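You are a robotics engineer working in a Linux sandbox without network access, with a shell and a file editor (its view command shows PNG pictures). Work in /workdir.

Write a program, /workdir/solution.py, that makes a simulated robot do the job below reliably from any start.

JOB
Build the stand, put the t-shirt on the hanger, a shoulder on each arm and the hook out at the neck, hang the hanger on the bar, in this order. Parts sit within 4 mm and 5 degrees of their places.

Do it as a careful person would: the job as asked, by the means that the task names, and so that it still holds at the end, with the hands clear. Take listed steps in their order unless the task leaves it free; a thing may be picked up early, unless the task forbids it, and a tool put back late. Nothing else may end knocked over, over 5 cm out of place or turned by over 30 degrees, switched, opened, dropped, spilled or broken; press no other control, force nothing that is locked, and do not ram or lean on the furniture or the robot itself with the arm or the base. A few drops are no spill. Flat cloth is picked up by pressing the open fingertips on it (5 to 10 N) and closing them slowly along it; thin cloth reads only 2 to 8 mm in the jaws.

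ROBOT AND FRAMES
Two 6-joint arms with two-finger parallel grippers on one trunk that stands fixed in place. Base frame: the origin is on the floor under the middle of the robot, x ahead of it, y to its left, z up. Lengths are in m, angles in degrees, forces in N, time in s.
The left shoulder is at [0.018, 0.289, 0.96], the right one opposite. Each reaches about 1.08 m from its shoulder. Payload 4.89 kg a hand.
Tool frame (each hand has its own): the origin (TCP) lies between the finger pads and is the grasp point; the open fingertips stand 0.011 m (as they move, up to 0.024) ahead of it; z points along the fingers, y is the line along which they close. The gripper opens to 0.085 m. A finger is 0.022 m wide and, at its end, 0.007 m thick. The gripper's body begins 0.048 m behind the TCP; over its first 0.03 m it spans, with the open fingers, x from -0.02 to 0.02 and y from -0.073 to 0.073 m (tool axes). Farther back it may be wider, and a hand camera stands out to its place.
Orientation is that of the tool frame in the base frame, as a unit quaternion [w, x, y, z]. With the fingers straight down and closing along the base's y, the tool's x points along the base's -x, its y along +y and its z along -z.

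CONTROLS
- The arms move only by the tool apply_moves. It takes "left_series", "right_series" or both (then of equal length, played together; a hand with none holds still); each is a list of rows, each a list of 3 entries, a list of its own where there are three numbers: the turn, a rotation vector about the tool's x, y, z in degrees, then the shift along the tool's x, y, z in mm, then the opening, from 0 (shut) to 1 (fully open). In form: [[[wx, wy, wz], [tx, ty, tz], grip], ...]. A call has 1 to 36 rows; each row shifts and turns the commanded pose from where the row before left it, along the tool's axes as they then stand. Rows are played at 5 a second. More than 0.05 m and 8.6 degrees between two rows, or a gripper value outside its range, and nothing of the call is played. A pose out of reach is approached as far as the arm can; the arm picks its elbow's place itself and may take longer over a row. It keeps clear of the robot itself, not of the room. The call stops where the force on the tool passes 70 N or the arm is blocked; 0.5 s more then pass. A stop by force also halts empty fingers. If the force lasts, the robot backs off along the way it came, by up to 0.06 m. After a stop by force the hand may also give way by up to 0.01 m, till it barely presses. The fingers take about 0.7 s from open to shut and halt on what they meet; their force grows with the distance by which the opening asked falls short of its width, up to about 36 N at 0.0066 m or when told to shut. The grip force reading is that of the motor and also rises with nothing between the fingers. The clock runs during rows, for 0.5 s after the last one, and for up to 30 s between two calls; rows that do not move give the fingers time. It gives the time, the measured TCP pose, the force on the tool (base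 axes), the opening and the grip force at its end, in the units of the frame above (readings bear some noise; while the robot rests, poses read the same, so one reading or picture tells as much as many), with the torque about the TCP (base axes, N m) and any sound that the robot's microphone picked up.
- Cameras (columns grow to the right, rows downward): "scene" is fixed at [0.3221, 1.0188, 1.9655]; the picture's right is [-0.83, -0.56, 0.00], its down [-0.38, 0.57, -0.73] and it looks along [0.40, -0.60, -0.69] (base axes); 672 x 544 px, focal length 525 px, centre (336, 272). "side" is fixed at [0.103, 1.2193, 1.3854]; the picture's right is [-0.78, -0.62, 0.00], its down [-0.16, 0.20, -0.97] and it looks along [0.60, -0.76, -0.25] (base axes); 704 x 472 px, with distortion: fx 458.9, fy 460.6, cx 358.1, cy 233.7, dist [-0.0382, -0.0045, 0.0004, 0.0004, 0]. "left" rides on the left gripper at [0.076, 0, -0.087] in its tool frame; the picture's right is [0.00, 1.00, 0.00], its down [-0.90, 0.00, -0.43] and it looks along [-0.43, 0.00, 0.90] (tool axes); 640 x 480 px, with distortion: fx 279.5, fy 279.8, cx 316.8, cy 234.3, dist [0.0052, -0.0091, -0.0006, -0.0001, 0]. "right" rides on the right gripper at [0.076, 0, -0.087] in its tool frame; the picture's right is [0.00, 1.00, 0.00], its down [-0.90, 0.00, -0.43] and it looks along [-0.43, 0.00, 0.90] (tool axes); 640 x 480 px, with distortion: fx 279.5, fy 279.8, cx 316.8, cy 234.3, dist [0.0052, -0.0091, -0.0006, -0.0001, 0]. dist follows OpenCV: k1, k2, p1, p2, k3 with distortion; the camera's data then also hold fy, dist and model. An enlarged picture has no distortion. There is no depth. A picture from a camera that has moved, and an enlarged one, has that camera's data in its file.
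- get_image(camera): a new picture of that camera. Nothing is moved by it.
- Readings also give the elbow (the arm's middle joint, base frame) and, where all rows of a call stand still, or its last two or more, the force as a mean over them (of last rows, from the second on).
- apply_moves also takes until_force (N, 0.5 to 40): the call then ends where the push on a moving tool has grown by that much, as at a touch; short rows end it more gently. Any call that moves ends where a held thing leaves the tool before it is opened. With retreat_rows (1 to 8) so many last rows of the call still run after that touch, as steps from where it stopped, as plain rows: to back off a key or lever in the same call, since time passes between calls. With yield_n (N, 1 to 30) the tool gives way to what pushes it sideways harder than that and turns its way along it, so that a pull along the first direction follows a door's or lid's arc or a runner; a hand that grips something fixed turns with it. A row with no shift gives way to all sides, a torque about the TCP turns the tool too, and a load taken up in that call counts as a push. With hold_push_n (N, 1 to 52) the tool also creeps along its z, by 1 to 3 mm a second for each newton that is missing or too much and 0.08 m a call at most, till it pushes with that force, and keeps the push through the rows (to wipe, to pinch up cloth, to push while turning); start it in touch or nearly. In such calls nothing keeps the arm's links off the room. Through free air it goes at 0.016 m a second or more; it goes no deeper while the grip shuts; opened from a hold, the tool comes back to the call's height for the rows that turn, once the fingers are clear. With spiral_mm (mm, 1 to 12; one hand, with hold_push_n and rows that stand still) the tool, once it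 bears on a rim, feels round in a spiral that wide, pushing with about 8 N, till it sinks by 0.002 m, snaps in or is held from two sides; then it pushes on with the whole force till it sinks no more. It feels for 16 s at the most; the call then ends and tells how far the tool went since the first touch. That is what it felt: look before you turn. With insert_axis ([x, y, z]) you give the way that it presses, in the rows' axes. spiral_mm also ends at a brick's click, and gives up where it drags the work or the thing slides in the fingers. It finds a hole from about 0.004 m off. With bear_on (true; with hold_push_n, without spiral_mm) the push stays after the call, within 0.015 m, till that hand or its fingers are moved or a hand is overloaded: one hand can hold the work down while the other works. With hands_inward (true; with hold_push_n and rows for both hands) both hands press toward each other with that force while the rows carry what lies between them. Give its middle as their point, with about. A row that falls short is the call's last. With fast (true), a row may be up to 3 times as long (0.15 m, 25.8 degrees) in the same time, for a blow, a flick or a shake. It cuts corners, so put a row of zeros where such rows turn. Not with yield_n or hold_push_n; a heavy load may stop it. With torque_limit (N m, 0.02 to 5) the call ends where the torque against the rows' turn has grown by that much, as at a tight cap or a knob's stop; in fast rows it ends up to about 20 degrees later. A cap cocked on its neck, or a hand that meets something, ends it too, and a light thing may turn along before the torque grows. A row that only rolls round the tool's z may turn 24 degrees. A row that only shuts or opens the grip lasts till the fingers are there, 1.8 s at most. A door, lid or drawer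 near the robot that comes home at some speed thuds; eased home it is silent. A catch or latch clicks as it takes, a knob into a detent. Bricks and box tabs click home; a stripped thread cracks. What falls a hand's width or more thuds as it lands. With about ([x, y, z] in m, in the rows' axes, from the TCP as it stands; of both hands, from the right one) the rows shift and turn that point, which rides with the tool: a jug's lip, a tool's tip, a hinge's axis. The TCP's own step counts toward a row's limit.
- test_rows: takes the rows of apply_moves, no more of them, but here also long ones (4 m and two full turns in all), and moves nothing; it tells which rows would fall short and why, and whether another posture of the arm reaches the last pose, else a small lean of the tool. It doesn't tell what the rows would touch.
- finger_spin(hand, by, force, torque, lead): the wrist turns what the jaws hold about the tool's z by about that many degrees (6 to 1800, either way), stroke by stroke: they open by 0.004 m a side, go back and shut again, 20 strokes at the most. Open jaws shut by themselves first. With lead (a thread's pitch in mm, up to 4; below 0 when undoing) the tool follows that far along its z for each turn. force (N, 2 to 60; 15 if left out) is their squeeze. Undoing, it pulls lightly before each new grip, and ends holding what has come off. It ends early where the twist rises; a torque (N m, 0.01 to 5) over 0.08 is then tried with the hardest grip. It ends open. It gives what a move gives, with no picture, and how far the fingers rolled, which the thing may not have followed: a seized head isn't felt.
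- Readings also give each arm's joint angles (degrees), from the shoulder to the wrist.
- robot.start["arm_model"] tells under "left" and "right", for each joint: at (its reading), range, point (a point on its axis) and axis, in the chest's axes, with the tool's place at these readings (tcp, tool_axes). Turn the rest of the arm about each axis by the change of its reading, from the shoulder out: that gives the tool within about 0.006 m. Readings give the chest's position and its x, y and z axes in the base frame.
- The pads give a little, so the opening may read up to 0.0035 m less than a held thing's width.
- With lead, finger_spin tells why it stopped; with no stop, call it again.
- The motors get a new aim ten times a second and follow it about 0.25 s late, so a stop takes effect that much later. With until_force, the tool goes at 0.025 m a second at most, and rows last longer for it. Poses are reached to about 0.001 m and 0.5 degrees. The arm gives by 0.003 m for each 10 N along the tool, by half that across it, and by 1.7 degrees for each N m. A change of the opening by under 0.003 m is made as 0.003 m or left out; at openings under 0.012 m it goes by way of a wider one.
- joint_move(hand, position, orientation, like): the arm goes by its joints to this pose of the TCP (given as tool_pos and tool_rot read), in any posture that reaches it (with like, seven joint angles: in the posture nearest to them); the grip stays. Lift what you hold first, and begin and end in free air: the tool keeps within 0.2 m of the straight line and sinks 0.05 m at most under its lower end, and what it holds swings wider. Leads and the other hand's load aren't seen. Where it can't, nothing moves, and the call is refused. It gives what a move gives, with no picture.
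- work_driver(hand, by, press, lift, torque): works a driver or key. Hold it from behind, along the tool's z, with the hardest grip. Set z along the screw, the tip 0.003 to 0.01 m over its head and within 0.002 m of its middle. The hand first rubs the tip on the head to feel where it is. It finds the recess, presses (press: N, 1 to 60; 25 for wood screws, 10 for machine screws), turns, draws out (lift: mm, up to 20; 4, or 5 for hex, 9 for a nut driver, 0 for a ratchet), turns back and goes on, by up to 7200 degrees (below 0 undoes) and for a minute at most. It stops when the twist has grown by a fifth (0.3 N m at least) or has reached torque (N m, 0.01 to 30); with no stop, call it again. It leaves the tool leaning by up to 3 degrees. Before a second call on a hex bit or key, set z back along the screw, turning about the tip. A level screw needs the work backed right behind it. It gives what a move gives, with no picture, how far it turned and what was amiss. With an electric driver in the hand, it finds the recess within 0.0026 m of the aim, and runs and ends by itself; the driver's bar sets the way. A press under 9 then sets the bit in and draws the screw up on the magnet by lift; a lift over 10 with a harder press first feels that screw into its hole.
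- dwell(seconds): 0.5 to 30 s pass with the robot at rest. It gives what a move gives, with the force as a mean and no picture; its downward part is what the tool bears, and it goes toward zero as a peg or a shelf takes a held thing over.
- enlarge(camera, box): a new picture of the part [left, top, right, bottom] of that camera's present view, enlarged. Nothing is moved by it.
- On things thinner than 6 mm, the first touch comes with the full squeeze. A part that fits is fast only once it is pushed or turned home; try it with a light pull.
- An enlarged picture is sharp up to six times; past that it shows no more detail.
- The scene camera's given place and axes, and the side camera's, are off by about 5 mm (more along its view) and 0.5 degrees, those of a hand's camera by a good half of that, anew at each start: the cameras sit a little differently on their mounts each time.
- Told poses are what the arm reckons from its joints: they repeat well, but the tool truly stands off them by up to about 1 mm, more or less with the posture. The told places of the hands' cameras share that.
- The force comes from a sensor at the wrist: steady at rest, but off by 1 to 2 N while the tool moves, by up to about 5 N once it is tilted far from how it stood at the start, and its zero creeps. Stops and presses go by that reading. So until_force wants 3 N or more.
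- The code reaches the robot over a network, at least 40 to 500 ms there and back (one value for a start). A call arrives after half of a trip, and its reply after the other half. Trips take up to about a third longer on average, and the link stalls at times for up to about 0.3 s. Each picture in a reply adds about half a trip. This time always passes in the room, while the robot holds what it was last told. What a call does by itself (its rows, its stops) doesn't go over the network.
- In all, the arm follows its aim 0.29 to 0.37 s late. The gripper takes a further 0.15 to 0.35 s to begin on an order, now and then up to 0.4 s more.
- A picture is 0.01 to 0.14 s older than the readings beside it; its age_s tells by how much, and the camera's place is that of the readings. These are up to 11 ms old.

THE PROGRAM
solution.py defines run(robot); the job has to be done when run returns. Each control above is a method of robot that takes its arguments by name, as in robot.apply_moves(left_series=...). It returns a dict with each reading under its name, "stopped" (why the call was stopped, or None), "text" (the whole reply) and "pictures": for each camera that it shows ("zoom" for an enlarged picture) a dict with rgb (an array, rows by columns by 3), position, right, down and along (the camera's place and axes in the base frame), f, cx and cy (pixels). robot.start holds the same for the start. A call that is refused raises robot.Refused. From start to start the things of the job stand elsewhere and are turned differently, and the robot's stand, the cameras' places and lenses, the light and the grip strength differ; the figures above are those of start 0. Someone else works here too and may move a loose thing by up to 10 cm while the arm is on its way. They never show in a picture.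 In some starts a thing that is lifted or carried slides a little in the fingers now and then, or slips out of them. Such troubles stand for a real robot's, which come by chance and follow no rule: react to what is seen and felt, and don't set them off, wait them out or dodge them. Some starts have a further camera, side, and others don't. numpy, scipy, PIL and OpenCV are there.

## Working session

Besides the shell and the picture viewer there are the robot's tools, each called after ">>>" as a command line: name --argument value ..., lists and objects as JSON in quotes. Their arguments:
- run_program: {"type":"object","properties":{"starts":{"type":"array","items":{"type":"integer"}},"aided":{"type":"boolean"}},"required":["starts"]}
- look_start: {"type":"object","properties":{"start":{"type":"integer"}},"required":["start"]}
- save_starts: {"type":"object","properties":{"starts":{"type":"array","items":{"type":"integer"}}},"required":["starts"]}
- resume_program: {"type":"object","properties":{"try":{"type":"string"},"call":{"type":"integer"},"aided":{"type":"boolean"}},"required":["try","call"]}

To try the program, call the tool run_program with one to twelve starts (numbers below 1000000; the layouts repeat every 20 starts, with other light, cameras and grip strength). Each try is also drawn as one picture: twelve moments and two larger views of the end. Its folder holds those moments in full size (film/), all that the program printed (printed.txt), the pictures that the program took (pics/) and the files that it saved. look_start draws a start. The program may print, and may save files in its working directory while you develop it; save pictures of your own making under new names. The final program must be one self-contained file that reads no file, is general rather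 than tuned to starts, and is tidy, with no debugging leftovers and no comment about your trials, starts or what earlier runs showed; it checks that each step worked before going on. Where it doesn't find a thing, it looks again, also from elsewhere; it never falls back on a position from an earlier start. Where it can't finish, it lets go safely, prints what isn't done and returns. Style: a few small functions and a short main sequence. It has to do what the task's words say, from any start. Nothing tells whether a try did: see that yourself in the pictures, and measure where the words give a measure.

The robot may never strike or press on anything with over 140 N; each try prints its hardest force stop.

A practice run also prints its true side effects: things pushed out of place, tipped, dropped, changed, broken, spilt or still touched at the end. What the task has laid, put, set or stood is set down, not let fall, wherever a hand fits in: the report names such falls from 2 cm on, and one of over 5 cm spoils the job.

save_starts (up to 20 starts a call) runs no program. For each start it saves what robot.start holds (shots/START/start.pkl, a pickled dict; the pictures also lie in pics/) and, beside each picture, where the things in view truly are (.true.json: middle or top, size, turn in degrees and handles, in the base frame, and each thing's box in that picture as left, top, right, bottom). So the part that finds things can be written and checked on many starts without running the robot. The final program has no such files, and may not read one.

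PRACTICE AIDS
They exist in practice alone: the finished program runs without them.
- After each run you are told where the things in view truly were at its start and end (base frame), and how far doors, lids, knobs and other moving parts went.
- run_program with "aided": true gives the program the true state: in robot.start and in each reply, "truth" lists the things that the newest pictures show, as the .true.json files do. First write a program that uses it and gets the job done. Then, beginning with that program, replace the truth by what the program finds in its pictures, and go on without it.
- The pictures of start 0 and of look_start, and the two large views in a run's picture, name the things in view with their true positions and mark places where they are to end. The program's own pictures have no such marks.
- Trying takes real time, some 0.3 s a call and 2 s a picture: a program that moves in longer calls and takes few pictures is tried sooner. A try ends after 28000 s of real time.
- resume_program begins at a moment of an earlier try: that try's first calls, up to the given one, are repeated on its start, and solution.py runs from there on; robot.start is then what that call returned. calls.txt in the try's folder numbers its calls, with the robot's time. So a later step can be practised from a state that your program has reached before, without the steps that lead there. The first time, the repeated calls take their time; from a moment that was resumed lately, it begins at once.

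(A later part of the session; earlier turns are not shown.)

```bash
cd /workdir && cat src/d_plan.py src/e_parts.py src/h_hold.py
```

```text
# ---------------------------------------------------------------- keeping clear

TABLE = 0.72
ARM_BALLS = ((0, 1, 7, 0.06), (1, 2, 2, 0.065), (2, 3, 8, 0.045), (3, 4, 3, 0.078), (4, 5, 3, 0.055))
HAND_BALLS = np.array([[0, 0, -0.19, 0.045], [0, 0, -0.145, 0.045], [0, 0, -0.105, 0.04], [0.081, 0, -0.098, 0.033],
                       [0.05, 0, -0.125, 0.03], [0, 0, -0.068, 0.022], [0, 0.036, -0.07, 0.024], [0, -0.036, -0.07, 0.024],
                       [0, 0.058, -0.068, 0.016], [0, -0.058, -0.068, 0.016], [-0.034, 0, -0.098, 0.027]])
TRUNK = np.array([[0, y, z, 0.17] for y in (-0.2, 0, 0.2) for z in (0.75, 0.9)])
NOTHING = np.zeros((0, 4))


def chain(a, b, radius, count=None):
    """Balls (x, y, z, radius) along a line."""
    count = count or int(np.linalg.norm(np.subtract(b, a)) / 0.015) + 2
    return np.column_stack([np.linspace(a, b, count), np.full(count, radius)])


def carried(T, balls):
    return np.column_stack([balls[:, :3] @ T[:3, :3].T + T[:3, 3], balls[:, 3]])


def finger_balls(gap):
    return np.array([[0, s * (gap / 2 + y), z, r] for s in (1, -1)
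                     for y, z, r in ((0.003, 0.008, 0.011), (0.005, -0.012, 0.012), (0.015, -0.038, 0.016))])


def arm_balls(hand, q, gap, load):
    T, p = links(hand, q)
    own = carried(T, np.vstack([HAND_BALLS, finger_balls(gap), load]))
    return np.vstack([chain(p[a], p[b], r, n) for a, b, n, r in ARM_BALLS] + [own])


def distances(balls, others):
    """For each ball, the free distance to the nearest of the others."""
    if not len(others):
        return np.ones(len(balls))
    return (cdist(balls[:, :3], others[:, :3]) - others[:, 3]).min(1) - balls[:, 3]


def load_of(rig, hand):
    return rig.held[hand].balls() if rig.held[hand] else NOTHING


def outward(hand, point):
    """The heading from a shoulder to a point."""
    return yaw_of(point - SHOULDER * [1, SIDE[hand], 1])


class Room:
    """What one arm has to keep clear of: the table, the things on it and the other arm."""

    def __init__(self, rig, hand, gap=None, load=None, beside=None, without=()):
        other = OTHER[hand]
        self.hand = hand
        self.gap = rig.gap(hand) if gap is None else gap
        self.load = load_of(rig, hand) if load is None else load
        self.things = np.vstack([NOTHING] + [balls for name, balls in rig.fixed.items() if name not in without]
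                                + [part.balls() for part in rig.loose if part not in without])
        self.arm = arm_balls(other, rig.joints(other), rig.gap(other), load_of(rig, other)) if beside is None else beside

    def clearances(self, q):
        balls = arm_balls(self.hand, q, self.gap, self.load)
        return np.array([balls[:, 2] - balls[:, 3] - TABLE, distances(balls, self.things), distances(balls, self.arm),
                         np.r_[np.ones(12), distances(balls[12:], TRUNK)]])

    def ease(self, *poses):
        """1 where all poses are reached with room to spare, below 0 where one is not reached or collides."""
        worst = 1.0
        for T in poses:
            q = joints_for(self.hand, T)
            worst = min(worst, slack(q) / 15)
            if worst < 0:
                break
            worst = min(worst, (self.clearances(q).min(1) / [0.003, 0.005, 0.008, 0.03]).min())
        return worst


def route(room, start, goal):
    """Joint angles along a free way between two postures."""
    need = np.minimum(np.array([[0.11], [0.035], [0.05], [0.04]]), np.minimum(room.clearances(start), room.clearances(goal)))
    need -= np.clip(need / 4, 0.002, 0.01)
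    least = min(slack(start), slack(goal), 1) - 1

    def between(a, b):
        return np.linspace(a, b, int(np.abs(b - a).max() / 1.5) + 2)[1:]

    def free(a, b):
        way = between(a, b)
        return all(slack(q) > least and (room.clearances(q) > need).all() for q in np.vstack([way[::-6], way]))

    random = np.random.default_rng(0)
    low, high = LIMITS[:, 0] + 5, LIMITS[:, 1] - 5
    low[2], low[4], high[4] = 15, 25, 155
    trees = [[start]], [[goal]]
    for attempt in range(1500):
        mine, theirs = trees[attempt % 2], trees[1 - attempt % 2]
        branch = mine[random.integers(len(mine)) if attempt > 200 else 0]
        if attempt:
            via = branch[-1] + random.uniform(0, 0.7) * (theirs[0][0] - branch[-1])
            via = np.clip(via + random.normal(size=6) * min(4 + attempt / 6, 25), low, high)
            if not free(branch[-1], via):
                continue
            branch = branch + [via]
            mine.append(branch)
        for meeting in sorted(theirs, key=lambda b: np.abs(b[-1] - branch[-1]).sum())[:2]:
            if free(branch[-1], meeting[-1]):
                corners = (branch + meeting[::-1])[::-1 if attempt % 2 else 1]
                return np.vstack([between(a, b) for a, b in zip(corners, corners[1:])])
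    raise Failed(f'the {room.hand} arm has no free way')


def travel(rig, hand, goal, opening=None, rest=0):
    """Brings a hand to a pose by a way that keeps clear of everything known."""
    end = joints_for(hand, goal)
    room = Room(rig, hand, gap=None if opening is None else max(rig.gap(hand), opening * SPAN))
    if slack(end) < -8 or room.clearances(end)[:3].min() < -0.03:
        raise Failed(f'the {hand} hand cannot reach {goal[:3, 3].round(2)}')
    poses = [links(hand, q)[0] for q in route(room, joints_for(hand, rig.pose(hand)), end)]
    path = [rig.pose(hand)]
    for T, following in zip(poses, poses[1:]):
        if steps_between(path[-1], following, 0.049, 8.5) > 1:
            path.append(T)
    stop = rig.go(hand, path[1:] + [goal], step=0.049, swing=8.5, rest=rest, grips=None if opening is None else {hand: opening})
    if stop or np.linalg.norm(rig.pose(hand)[:3, 3] - goal[:3, 3]) > 0.01:
        raise Failed(f'the {hand} hand did not get there: {stop}')


def park(rig, hand):
    home = tool([0.5, 0.5 * SIDE[hand], 1.12], 0, 20)
    if rig.held[hand] and rig.held[hand].kind == 'bar':
        home = frame([0.62, 0.45 * SIDE[hand], 1.3], rig.pose(hand)[:3, :3])
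    if np.linalg.norm(rig.pose(hand)[:3, 3] - home[:3, 3]) > 0.02:
        travel(rig, hand, home)


# ---------------------------------------------------------------- the parts

def rod(a, b, radius):
    """A cylinder; plain numbers stand for heights on the part's own axis."""
    return (a * Z if np.isscalar(a) else np.array(a, float)), (b * Z if np.isscalar(b) else np.array(b, float)), radius


def lying(radius, tilt=90):
    return frame([0, 0, radius], turn(Y, tilt))


# The hanger's wire as (x, z) from the middle of its stem; the hook opens toward x.
HANGER_ARM = [(0, -0.011), (0.048, -0.037), (0.17, -0.087), (0.18, -0.094), (0.183, -0.104), (0.179, -0.115), (0.168, -0.1215)]
HANGER_HOOK = [(0, -0.011), (0, 0.01), (-0.022, 0.042), (-0.0235, 0.054), (-0.018, 0.067), (-0.007, 0.074), (0.005, 0.074),
               (0.016, 0.068), (0.022, 0.056), (0.022, 0.046)]
HANGER_LINES = [[(x, -0.1215) for x in (-0.168, -0.056, 0.056, 0.168)], HANGER_ARM, [(-x, z) for x, z in HANGER_ARM], HANGER_HOOK]

# A part's own frame has its origin in the face that goes on first and z up, as it sits in the stand.
SOLIDS = {
    'tube': [rod(0, 0.335, 0.008)],
    'joiner': [rod(0, 0.076, 0.0125)],
    'hook': [rod(0, 0.014, 0.0135), rod([0.013, 0, 0.004], [0.047, 0, 0.004], 0.0038),
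             rod([0.047, 0, 0.004], [0.06, 0, 0.02], 0.0038)],
    'head': [rod(0, 0.043, 0.0125), rod(0.043, 0.072, 0.004)],
    'bar': [rod([-0.186, 0, 0.008], [0.186, 0, 0.008], 0.008), rod([-0.2, 0, 0], [-0.2, 0, 0.016], 0.0135),
            rod([0.2, 0, 0], [0.2, 0, 0.016], 0.0135)],
    'knob': [rod(0, 0.015, 0.0104), rod(0.015, 0.024, 0.0119), rod(0.024, 0.028, 0.0095), rod(0.028, 0.0312, 0.0052)],
    'hanger': [rod([a[0], 0, a[1]], [b[0], 0, b[1]], 0.0025) for line in HANGER_LINES for a, b in zip(line, line[1:])],
}
# The edges by which a held part's first end is seen.
ENDS = {
    'tube': [rod(0.045, 0, 0.008)],
    'joiner': [rod(0.035, 0, 0.0125)],
    'hook': [rod(0.014, 0, 0.0135), rod(0, 0.014, 0.0135)],
    'head': [rod(0.042, 0, 0.0125), rod(0.0001, 0, 0.0085)],
    'bar': [rod(0.016, 0, 0.0135), rod(0, 0.016, 0.0135)],
    'knob': [rod(0.008, 0, 0.0104), rod(0.0001, 0, 0.004)],
}
RESTS = {
    'tube': [lying(0.008)],
    'bar': [np.eye(4)],
    'joiner': [np.eye(4), lying(0.0125)],
    'hook': [frame([0, 0, 0], turn(Y, 2)), frame([0, 0, 0.0135], turn(X, 90)), frame([0, 0, 0.0135], turn(X, -90)),
             frame([0, 0, 0.018], turn(Y, -8) @ turn(X, 180))],
    'head': [np.eye(4), lying(0.0125)],
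    'knob': [lying(0.0104, 85), np.eye(4)],
}
COLOUR = {'joiner': 'black', 'hook': 'pink', 'head': 'white', 'knob': 'pink'}


def placed(T, points):
    return np.asarray(points) @ T[:3, :3].T + T[:3, 3]


def spokes(axis, count):
    u = unit(np.cross(axis, X if abs(unit(axis)[0]) < 0.9 else Y))
    angles = np.linspace(0, 2 * np.pi, count, endpoint=False)[:, None]
    return np.cos(angles) * u + np.sin(angles) * np.cross(unit(axis), u)


def middle_of(kind, T):
    a, b, _ = SOLIDS[kind][0]
    return placed(T, (a + b) / 2)


class Part:
    """A part with its pose: in the base frame where it lies, in the tool frame while it is held."""

    def __init__(self, kind, pose, score=1.0):
        self.kind, self.pose, self.score = kind, pose, score
        self.middle = middle_of(kind, pose)

    def balls(self):
        return carried(self.pose, np.vstack([chain(a, b, r) for a, b, r in SOLIDS[self.kind]]))


# ---------------------------------------------------------------- picking, passing and setting down

WIDTH = {'tube': 0.016, 'joiner': 0.025, 'hook': 0.027, 'head': 0.025, 'bar': 0.016, 'knob': 0.025, 'hanger': 0.005}
ROUND = ('tube', 'joiner', 'head', 'knob')
MEETING_PLACE = np.array([0.66, 0, 1.12])


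def grip(point, yaw, lean, roll=0, short=0.004):
    """A tool pose in a part's frame, with the pads' middle a little short of a point."""
    G = tool(point, yaw, lean, roll)
    return shifted(G, -short * G[:3, 2])


def side_grips(kind, hand):
    """Grips from the side, as they are needed high on a post."""
    if kind == 'tube':
        return [grip(s * Z, 0, lean, roll) for lean, roll in ((60, 0), (75, 0), (90, 0), (75, 180), (90, 180))
                for s in (0.125, 0.145, 0.11, 0.165, 0.185, 0.205, 0.225)]
    if kind == 'hook':
        return [grip([0.033, 0, 0.004], -SIDE[hand] * yaw, 90, -90 * SIDE[hand]) for yaw in (90, 100, 80)]
    if kind == 'bar':
        return [grip([0.16, 0, 0.008], yaw, 90, 90) for yaw in (-100, -110, -120)]
    return [grip({'joiner': 0.055, 'head': 0.015, 'knob': 0.016}[kind] * Z, 0, lean) for lean in (90, 105, 75)]


def top_grips(kind):
    if kind == 'hook':
        return [frame(0.007 * Z, turn(X, over)) @ grip([x, 0, 0.001], yaw, lean)
                for over in (0, 180) for x in (0, 0.032) for yaw, lean in ((0, 20), (180, -20), (0, 0), (180, 0), (0, 35))]
    if kind == 'bar':
        return [grip([x, 0, 0.008], yaw, lean) for x in (0, 0.04, -0.04) for lean in (0, 20) for yaw in (0, 180)]
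    return [grip({'joiner': 0.057, 'head': 0.045, 'knob': 0.02}[kind] * Z, 0, lean)
            for lean in {'tube': (), 'joiner': (40, 50), 'head': (15, 30), 'knob': (45,)}[kind]]


def likenesses(part, hand):
    """The poses in which a part looks the same."""
    poses = [part.pose]
    if part.kind in ('tube', 'joiner'):
        poses.append(part.pose @ frame(SOLIDS[part.kind][0][1], turn(Y, 180) @ turn(Z, 180)))
    if part.kind == 'bar':
        poses.append(part.pose @ frame(0 * Z, turn(Z, 180)))
    if part.kind in ROUND and abs(part.pose[2, 2]) > 0.9:
        foot = min(poses, key=lambda T: T[2, 3])[:3, 3]
        poses = [frame(foot, turn(Z, outward(hand, foot) + yaw)) for yaw in (0, 15, -15, 30, -30, 50, -50, 70, -70, 90, -90)]
    return poses


def above_table(T):
    """A tool pose drawn back along the fingers till their tips clear the table."""
    lack = TABLE + 0.0005 - (T[2, 3] + 0.024 * T[2, 2] - 0.011 * abs(T[2, 0]) - 0.022 * abs(T[2, 1]))
    return shifted(T, max(lack, 0) * T[:3, 2] / T[2, 2])


def opening_for(kind):
    return (WIDTH[kind] + (0.014 if kind in LONG else 0.022)) / SPAN


def holds(rig, hand):
    """Whether the part is still in the hand; forgets it if not."""
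    if rig.held[hand] and rig.gap(hand) < 0.003:
        rig.held[hand] = None
    return bool(rig.held[hand])


def held_pose(rig, hand):
    return rig.pose(hand) @ rig.held[hand].pose


def let_go(rig, hand, away=None):
    rig.jaws(hand, min(1, (rig.gap(hand) + 0.02) / SPAN), 2)
    rig.held[hand] = None
    if away is not None:
        rig.go(hand, shifted(rig.pose(hand), away), step=0.025)


def close_on(rig, hand, kind, T):
    """Shuts the jaws on a part that stands at T."""
    if not 0.003 < rig.jaws(hand, 0, 1) < WIDTH[kind] + 0.004:
        let_go(rig, hand, -0.07 * rig.pose(hand)[:3, 2])
        raise Failed(f'the {hand} hand missed the {kind}')
    if kind in ROUND:
        T = T @ frame(0 * Z, turn(Z, yaw_of(rig.pose(hand)[:3, 2] @ T[:3, :3])))
    rig.held[hand] = Part(kind, np.linalg.inv(rig.pose(hand)) @ T)


def pickups(rig, part, hand):
    """(ease, part pose, grip) of the ways in which a hand can take a part where it lies."""
    room = Room(rig, hand, gap=opening_for(part.kind) * SPAN, beside=NOTHING, without=[part, 'shirt'])
    for G, P in product(side_grips(part.kind, hand) + top_grips(part.kind), likenesses(part, hand)):
        T = P @ G
        if T[2, 2] < -0.6 and abs(T[2, 1]) < 0.1:
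            T = above_table(T)
            if (ease := room.ease(T, shifted(T, 0.08 * Z))) > 0:
                yield ease, P, np.linalg.inv(P) @ T


def pick(rig, hand, part, P, G):
    T = P @ G
    above = shifted(T, 0.08 * (Z - T[2, 1] * T[:3, 1]))
    travel(rig, hand, above, opening_for(part.kind))
    if rig.go(hand, T, step=0.005, options=dict(until_force=6)) and rig.pose(hand)[2, 3] > T[2, 3] + 0.004:
        rig.go(hand, above)
        raise Failed(f'something is in the way to the {part.kind}')
    close_on(rig, hand, part.kind, P)
    rig.loose.remove(part)
    if rig.go(hand, shifted(T, 0.09 * Z), step=0.02) or not holds(rig, hand):
        raise Failed(f'the {part.kind} slipped')


def meetings(rig, giver, kind, G, wanted):
    """(ease, giver's pose, taker's pose) of the ways to pass a part held by grip G to one of the wanted grips."""
    taker = OTHER[giver]
    for G2, b, a in product(wanted, (35, 20, 50, 0), (35, 50, 20, 65) if kind in ROUND else (None,)):
        if kind == 'tube' and abs(G2[2, 3] - G[2, 3]) < 0.05:
            continue
        spin = -SIDE[taker] * b - yaw_of(G2[:3, 2])
        place = MEETING_PLACE - G2[2, 3] * Z
        over = turn(G2[:3, 2], 180 if G[2, 2] > 0.6 else 0)
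        giving = frame(place, turn(Z, spin if a is None else -SIDE[giver] * a) @ over) @ G
        taking = frame(place, turn(Z, spin) @ over) @ G2
        if slack(q := joints_for(giver, giving)) > 8:
            room = Room(rig, taker, gap=0.04, beside=arm_balls(giver, q, WIDTH[kind], NOTHING))
            if (ease := room.ease(taking, shifted(taking, -0.07 * taking[:3, 2]))) > 0:
                yield ease, giving, taking


def take_over(rig, taker, T):
    """The taker grips, at the pose T, the part that the other hand holds."""
    part = rig.held[OTHER[taker]]
    travel(rig, taker, shifted(T, -0.07 * T[:3, 2]), 0.45)
    if not holds(rig, OTHER[taker]) or rig.go(taker, T, step=0.005, options=dict(until_force=8)):
        rig.go(taker, shifted(T, -0.07 * T[:3, 2]))
        raise Failed(f'the {part.kind} is not where the {taker} hand reached for it')
    close_on(rig, taker, part.kind, rig.pose(OTHER[taker]) @ part.pose)


def hand_over(rig, giver, giving, taking):
    park(rig, OTHER[giver])
    travel(rig, giver, giving)
    take_over(rig, OTHER[giver], taking)
    let_go(rig, giver, -0.08 * giving[:3, 2])
    park(rig, giver)


def set_down(rig, hand):
    """Puts the held part on a free spot of the table that both hands reach."""
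    kind, G = rig.held[hand].kind, np.linalg.inv(rig.held[hand].pose)
    park(rig, OTHER[hand])
    room = Room(rig, hand, gap=0.05, load=NOTHING)
    ahead = (rig.sockets['left'][0] + rig.sockets['right'][0]) / 2

    def rate(P):
        balls = Part(kind, P).balls()
        free = min(distances(balls, room.things).min() / 0.06, (balls[:, 0].min() - ahead + 0.3) / 0.02)
        return min(free, room.ease(above_table(P @ G), shifted(P @ G, 0.08 * Z))) if free > 0 else 0

    spots = product(RESTS[kind], (0, 0.06, -0.06, 0.12, -0.12, 0.2, -0.2), (0.22, 0.17, 0.26), (0, 30, -30, 60, -60, 90, -90, 135, -135, 180))
    poses = (frame([ahead - back, y, TABLE], turn(Z, outward(hand, [ahead - back, y, 0]) + yaw)) @ rest for rest, y, back, yaw in spots)
    P = choose((shifted(P, (P[:3, 3] - middle_of(kind, P)) * [1, 1, 0]) for P in poses if (P @ G)[2, 2] < -0.5), rate, f'no room to set the {kind} down')
    travel(rig, hand, shifted(P @ G, 0.08 * Z))
    rig.go(hand, shifted(P @ G, 0.02 * Z), step=0.02)
    rig.go(hand, shifted(P @ G, -0.01 * Z), step=0.002, options=dict(until_force=4))
    let_go(rig, hand, 0.09 * Z)
    rig.loose.append(Part(kind, P))
```

```bash
cd /workdir && cat src/i_stand.py
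```

```text
# ---------------------------------------------------------------- building the stand

class Joint:
    """Where a part goes on a post: the heights of the mouth that it enters and of its seat, and the mouth's shape."""

    def __init__(self, kind, mouth, seat, shape):
        self.kind, self.mouth, self.seat, self.shape = kind, mouth, seat, shape


TUBE_END = [rod(-0.04, 0, 0.008)]
JOINTS = [Joint('tube', SOCKET_TOP, 0.732, [rod(0, 0.0001, 0.00845), rod(-0.03, 0, 0.0143)]),
          Joint('joiner', 1.067, 1.032, TUBE_END),
          Joint('tube', 1.108, 1.073, [rod(0, 0.0001, 0.00845), rod(-0.04, 0, 0.0125)]),
          Joint('hook', 1.408, 1.108, TUBE_END),
          Joint('head', 1.408, 1.372, TUBE_END)]
BAR_JOINT = Joint('bar', 1.444, 1.415, [rod(-0.029, 0, 0.004), rod(-0.05, -0.029, 0.0125)])
KNOB_JOINT = Joint('knob', 1.444, 1.431, [rod(-0.013, 0, 0.004), rod(-0.029, -0.013, 0.0135), rod(-0.013, -0.029, 0.0135)])
HOVER, BAR_HEIGHT = 0.035, 1.423
GIVE = 0.0005  # how far a level hand gives for each N
BAR_GIVE = 0.008  # how far the bar's far eye gives in the grip for each N m
PECKS = [0 * X] + [0.002 * heading(a) for a in (0, 180, 60, 240, 120, 300)]


def on_post(rig, hand, height):
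    return np.r_[rig.sockets[hand][:2], height]


def seatings(rig, hand, joint, G):
    """(ease, pose at the mouth) of the ways in which a hand can seat a part that it holds by grip G."""
    room = Room(rig, hand, gap=0.045, load=NOTHING, beside=NOTHING, without=[hand, 'bar'])
    mouth = on_post(rig, hand, joint.mouth)
    if joint.kind in ROUND:
        yaws = [outward(hand, mouth) - SIDE[hand] * yaw for yaw in (0, -12, 12, -25, 25, -40, 40)]
    else:
        yaws = [yaw_of(rig.sockets[hand] - rig.sockets[OTHER[hand]])]
    for yaw in yaws:
        P = frame(mouth - (0.2 * heading(yaw) if joint is BAR_JOINT else 0), turn(Z, yaw))
        if (ease := room.ease(shifted(P @ G, 0.025 * Z), shifted(P @ G, (joint.seat - joint.mouth) * Z))) > 0:
            yield ease, P


def easiest(ways):
    """The first of (ease, ...) tuples with room to spare, else the easiest; (0,) if there is none."""
    return choose(iter_chain(ways, [(0.0,)]), lambda way: way[0] + 1e-9, '')


def passing(rig, giver, joint, G):
    taker = OTHER[giver]
    wanted = (G2 for G2 in side_grips(joint.kind, taker) if easiest(seatings(rig, taker, joint, G2))[0] > 0.3)
    return easiest(meetings(rig, giver, joint.kind, G, wanted))


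def plans(rig, joint, server):
    """(ease, hand, part, part pose, grip) of the ways to get a part into the server's hand."""
    for hand in (server, OTHER[server]):
        onward = {}
        for part in sorted((p for p in rig.loose if p.kind == joint.kind), key=lambda p: -p.middle[1] * (1 if p.kind == 'tube' else SIDE[hand])):
            for ease, P, G in pickups(rig, part, hand):
                key = G.round(3).tobytes()
                if key not in onward:
                    onward[key] = (easiest(seatings(rig, hand, joint, G)) if hand == server else passing(rig, hand, joint, G))[0]
                yield min(ease, onward[key] + 0.01 * ease), hand, part, P, G


def fetch(rig, joint, server):
    """Picks up a part for the joint, after a fresh look at it; returns the hand that has it."""
    seen, last = [], []
    for attempt in range(9):
        ease, *plan = easiest(plans(rig, joint, server))
        unseen = [part for part in rig.loose if part.kind == joint.kind and part not in seen]
        if not ease and not unseen:
            survey(rig, attempt)
            continue
        hand, part = plan[:2] if ease else (HANDS[int(unseen[0].middle[1] < 0)], unseen[0])
        park(rig, OTHER[hand])
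        if ease and part in last and np.linalg.norm(part.middle - looked) < 0.025:
            pick(rig, *plan)
            return hand
        looked, last = part.middle, inspect(rig, hand, part)
        seen += last
    raise Failed(f'no {joint.kind} is to be had')


def bring(rig, joint, server):
    """Gets a part into the server's hand, held so that it can be seated; returns its pose at the mouth."""
    for _ in range(5):
        hand = next((h for h in HANDS if holds(rig, h)), None) or fetch(rig, joint, server)
        G = np.linalg.inv(rig.held[hand].pose)
        ease, *poses = easiest(seatings(rig, hand, joint, G))
        if hand == server and ease:
            return poses[0]
        ease, *poses = passing(rig, hand, joint, G) if hand != server else (0,)
        if ease:
            hand_over(rig, hand, *poses)
        else:
            set_down(rig, hand)
    raise Failed(f'the {server} hand gets no good hold of the {joint.kind}')


def views_of(rig, hand, point, count):
    """Pictures of a point from different sides: by this hand's camera if it shows the point, and by the other hand's."""
    other, own = OTHER[hand], camera_at(rig, hand, rig.pose(hand))
    pics = [zoom_on(rig, hand, point, 0.15)] if in_view(own, point - 0.025 * Z) and in_view(own, point + 0.025 * Z) else []

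    def likeness(way):
        return max([0.62] + [tool(point, *way)[:3, 2] @ unit(point - pic['position']) for pic in pics])

    while len(pics) < count:
        ways = sorted(product(np.array([60, 70, 50, 40, 30, 20, 10]) * SIDE[hand] + rig.random.uniform(-5, 5), (65, 80, 102, 52)), key=likeness)
        views = [(distance, *way, SIDE[other] * roll, off)
                 for way in ways if likeness(way) < 0.9 for distance, roll, off in product((0.3, 0.4), (0, 45, 90), (25, 12))]
        pics.append(look_at(rig, other, point, 0.17, views))
    return pics


def compare(rig, hand, post, joint, end, views=2):
    """The poses of a post's mouth and of the held part's end above it. Both come from the same pictures, whose errors cancel."""
    mouth, lean = on_post(rig, post, joint.mouth), 0.015 + 0.045 * (joint.mouth - SOCKET_TOP)
    pics = views_of(rig, hand, (mouth + end[:3, 3]) / 2, views)
    return (locate(pics, frame(mouth), joint.shape, [lean, lean, 0.004], f'top of the {post} post')[:3, 3],
            locate(pics, end, ENDS[joint.kind], [0.03 if joint is BAR_JOINT else 0.014, 0.014, 0.012], joint.kind))


def forward(T):
    return heading(yaw_of(T[:3, 2]))


@contextmanager
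def hovering(rig, hand, P):
    """Brings the held part from the front to just above the pose P, and draws the hand back afterwards."""
    T = shifted(P, HOVER * Z) @ np.linalg.inv(rig.held[hand].pose)
    park(rig, OTHER[hand])
    travel(rig, hand, shifted(T, -0.07 * forward(T)))
    try:
        if not holds(rig, hand) or rig.go(hand, T, step=0.02):
            raise Failed('the part slipped')
        yield
    finally:
        rig.go(hand, shifted(rig.pose(hand), -0.07 * forward(T)), step=0.025)


def feel_in(place, depth=0.01, force=4):
    """Pecks round a mouth till the part goes in. `place` moves it by an offset from there and returns its height."""
    for spot in PECKS:
        place(spot + 0.004 * Z, step=0.01)
        if place(spot - depth * Z, step=0.0012, options=dict(until_force=force)) < -0.62 * depth:
            return spot
        place(spot + 0.004 * Z, step=0.01)
    place(HOVER * Z, step=0.01)
    raise Failed('the part does not go in')


def placer(rig, hand, P):
    G = np.linalg.inv(rig.held[hand].pose)

    def place(offset, **how):
        rig.go(hand, shifted(P, offset) @ G, **how)
        return (rig.pose(hand) @ np.linalg.inv(G))[2, 3] - P[2, 3]

    return place


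def slide_home(rig, hand, place, way):
    """Lowers a part along `way` till it bears on its seat, and opens the jaws."""
    for force in (6, 14):
        place(way + 0.006 * Z, step=0.004, options=dict(until_force=force))
        above = place(way - 0.012 * Z, step=0.0012, options=dict(until_force=force)) - way[2]
        if above < 0.005 or not holds(rig, hand):
            break
    if holds(rig, hand) and not -0.01 < above < 0.02:
        place(HOVER * Z, step=0.01)
        raise Failed(f'the {rig.held[hand].kind} finds no seat')
    let_go(rig, hand)


def press_from_above(rig, hand, top):
    """Presses on a knob with the side of the shut fingers, harder each time; tells whether it snapped home."""
    T = tool(top + 0.011 * Z, yaw_of(rig.pose(hand)[:3, 2]), 90)
    rig.go(hand, shifted(T, 0.015 * Z - 0.07 * T[:3, 2]), rest=2, grips={hand: 0})
    rig.go(hand, shifted(T, 0.015 * Z))
    for force in (40, 55):
        down = shifted(T, -(0.005 + force * GIVE) * Z)
        rig.go(hand, [down] * 4 + [shifted(T, 0.015 * Z)], step=0.003)
        if done := 'snap' in rig.now['text']:
            break
    rig.go(hand, [shifted(T, 0.02 * Z), shifted(T, 0.02 * Z - 0.07 * T[:3, 2])], step=0.02)
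    return done


def enter(rig, hand, joint, P):
    """Lines the hovering part up with its mouth and starts it there; returns its pose at the mouth."""
    for _ in range(3):
        mouth, end = compare(rig, hand, hand, joint, held_pose(rig, hand))
        rig.held[hand] = Part(joint.kind, np.linalg.inv(rig.pose(hand)) @ end)
        P = frame(mouth, P[:3, :3])
        placer(rig, hand, P)(HOVER * Z, step=0.02)
        if np.linalg.norm((mouth - end[:3, 3])[:2]) < 0.007:
            park(rig, OTHER[hand])
            return shifted(P, feel_in(placer(rig, hand, P), 0.006 if joint is KNOB_JOINT else 0.01, 9 if joint.mouth == SOCKET_TOP else 4))
    raise Failed(f'the {joint.kind} does not line up')


def aim_hook(rig, hand, P):
    """Looks at the hook between the open jaws and turns it on the post till it points as P does."""
    for _ in range(3):
        rig.jaws(hand, 0.6, 2)
        pic = zoom_on(rig, hand, placed(P, 0.025 * X), 0.12)
        score, seen = edge_fit(pic, P @ frame(0 * X, turn(Y, 5)), SOLIDS['hook'] + ENDS['hook'][:1], 0.004 * np.eye(3), [15 * Z])
        off = wrap(yaw_of(P[:3, 0]) - yaw_of(seen[:3, 0]))
        if score < 0.45 or abs(off) < 2:
            break
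        rig.jaws(hand, 0, 1)
        rig.go(hand, frame(seen[:3, 3], turn(Z, off)) @ frame(-seen[:3, 3]) @ rig.pose(hand), swing=2)
    rig.jaws(hand, 0.4, 2)


def mount(rig, hand, joint):
    """Puts one part on a post."""
    P = bring(rig, joint, hand)
    with hovering(rig, hand, P):
        P = enter(rig, hand, joint, P)
        if joint.mouth == SOCKET_TOP:
            rig.sockets[hand] = np.r_[P[:2, 3], SOCKET_TOP]
        way = on_post(rig, hand, P[2, 3] + joint.seat - joint.mouth) - P[:3, 3]
        slide_home(rig, hand, placer(rig, hand, P), way)
        if joint.kind == 'hook':
            aim_hook(rig, hand, shifted(P, way))
            rig.fixed[hand, 'hook'] = Part('hook', shifted(P, way)).balls()
    raise_post(rig, hand, max(rig.fixed[hand][-1, 2], joint.seat + max(b[2] for _, b, _ in SOLIDS[joint.kind])))


def mount_knob(rig, hand):
    P = bring(rig, KNOB_JOINT, hand)
    with hovering(rig, hand, P):
        upright = (P - enter(rig, hand, KNOB_JOINT, P))[:3, 3] * [1, 1, 0]
        if np.linalg.norm(upright) > 0.004:
            rig.go(hand, shifted(rig.pose(hand), upright), step=0.003, options=dict(until_force=5))
        rig.go(hand, shifted(rig.pose(hand), -0.04 * Z), step=0.0012, options=dict(until_force=30))
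        done = 'snap' in rig.now['text']
        let_go(rig, hand, 0.015 * Z)
    if not done and not press_from_above(rig, hand, P[:3, 3] + 0.018 * Z):
        print(f'the {hand} knob did not click')
    raise_post(rig, hand, KNOB_JOINT.seat + 0.031)


def bar_between(left, right, up=Z):
    """The pose of the bar whose eyes are in line with two points, with the left eye's foot on the first."""
    along = unit(left - right)
    across = unit(np.cross(up, along))
    return frame(left - 0.2 * along, np.column_stack([along, across, np.cross(along, across)]))


def measure_bar(rig):
    """Finds where along it the left hand holds the bar, and how its eyes are rolled."""
    travel(rig, 'left', frame(MEETING_PLACE + 0.15 * Z, turn(Z, 90)) @ np.linalg.inv(rig.held['left'].pose))
    eye = held_pose(rig, 'left') @ frame(0.2 * X)
    pic = zoom_on(rig, 'left', placed(eye, 0.008 * Z), 0.11)
    for play in (0.025, 0.002):
        _, eye = edge_fit(pic, eye, ENDS['bar'], np.diag([play, 0.005, 0.002]) @ eye[:3, :3].T, [14 * eye[:3, 0]])
    rig.held['left'] = Part('bar', np.linalg.inv(rig.pose('left')) @ eye @ frame(-0.2 * X))


def far_eye_placer(rig, near, far):
    """As `placer`, for the bar's right eye over the pin `far`, while its left eye rides on the other pin at `near`."""
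    G, free = np.linalg.inv(rig.held['left'].pose), rig.torque('left')

    def place(offset, **how):
        left, right = near + min(offset[2] + 0.01, 0) * Z, far + offset
        rig.go('left', bar_between(right + 0.4 * unit(left - right), right) @ G, swing=0.3, **how)
        borne = (free - rig.torque('left')) @ unit(np.cross(left - right, Z))
        return placed(rig.pose('left') @ np.linalg.inv(G), -0.2 * X)[2] - far[2] + max(borne, 0) * BAR_GIVE

    return place


def mount_bar(rig):
    """Puts the bar's left eye on its pin, then the right one, and lowers the bar."""
    P = bring(rig, BAR_JOINT, 'left')
    measure_bar(rig)
    with hovering(rig, 'left', P @ frame(0.004 * Z, turn(Y, 1.2))):
        bar = held_pose(rig, 'left')
        near, left = compare(rig, 'left', 'left', BAR_JOINT, bar @ frame(0.2 * X), 1)
        far, right = compare(rig, 'left', 'right', BAR_JOINT, bar @ frame(-0.2 * X))
        bar = bar_between(left[:3, 3], right[:3, 3], bar[:3, 2] + right[:3, 2])
        far += placed(bar, -0.2 * X) - right[:3, 3]
        rig.held['left'] = Part('bar', np.linalg.inv(rig.pose('left')) @ bar)
        place = placer(rig, 'left', bar_between(near, far + 0.016 * Z))
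        place(HOVER * Z, step=0.02, swing=1.5)
        near = near + feel_in(place) - 0.01 * Z
        try:
            lower = far_eye_placer(rig, near, far)
            slide_home(rig, 'left', lower, feel_in(lower, 0.007) + (BAR_JOINT.seat - BAR_JOINT.mouth) * Z)
        except Failed:
            place(HOVER * Z, step=0.01, swing=1.5)
            raise
    rig.fixed['bar'] = chain(*(on_post(rig, h, BAR_HEIGHT) for h in HANDS), 0.02)


def persist(rig, step, *args):
    """Tries a step up to five times; after a failure it looks over the table anew, unless the part is still in hand."""
    for attempt in range(5):
        try:
            in_hand = [hand for hand in HANDS if holds(rig, hand)]
            if attempt and (not in_hand or attempt == 2):
                survey(rig, attempt)
            return step(rig, *args)
        except Failed as trouble:
            print(f'{trouble}; trying again')
            last = trouble
    raise last


def build_stand(rig):
    for hand in HANDS:
        calibrate(rig, hand)
    survey(rig)
    for joint, hand in product(JOINTS, HANDS):
        persist(rig, mount, hand, joint)
    persist(rig, mount_bar)
    for hand in HANDS:
        persist(rig, mount_knob, hand)
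```

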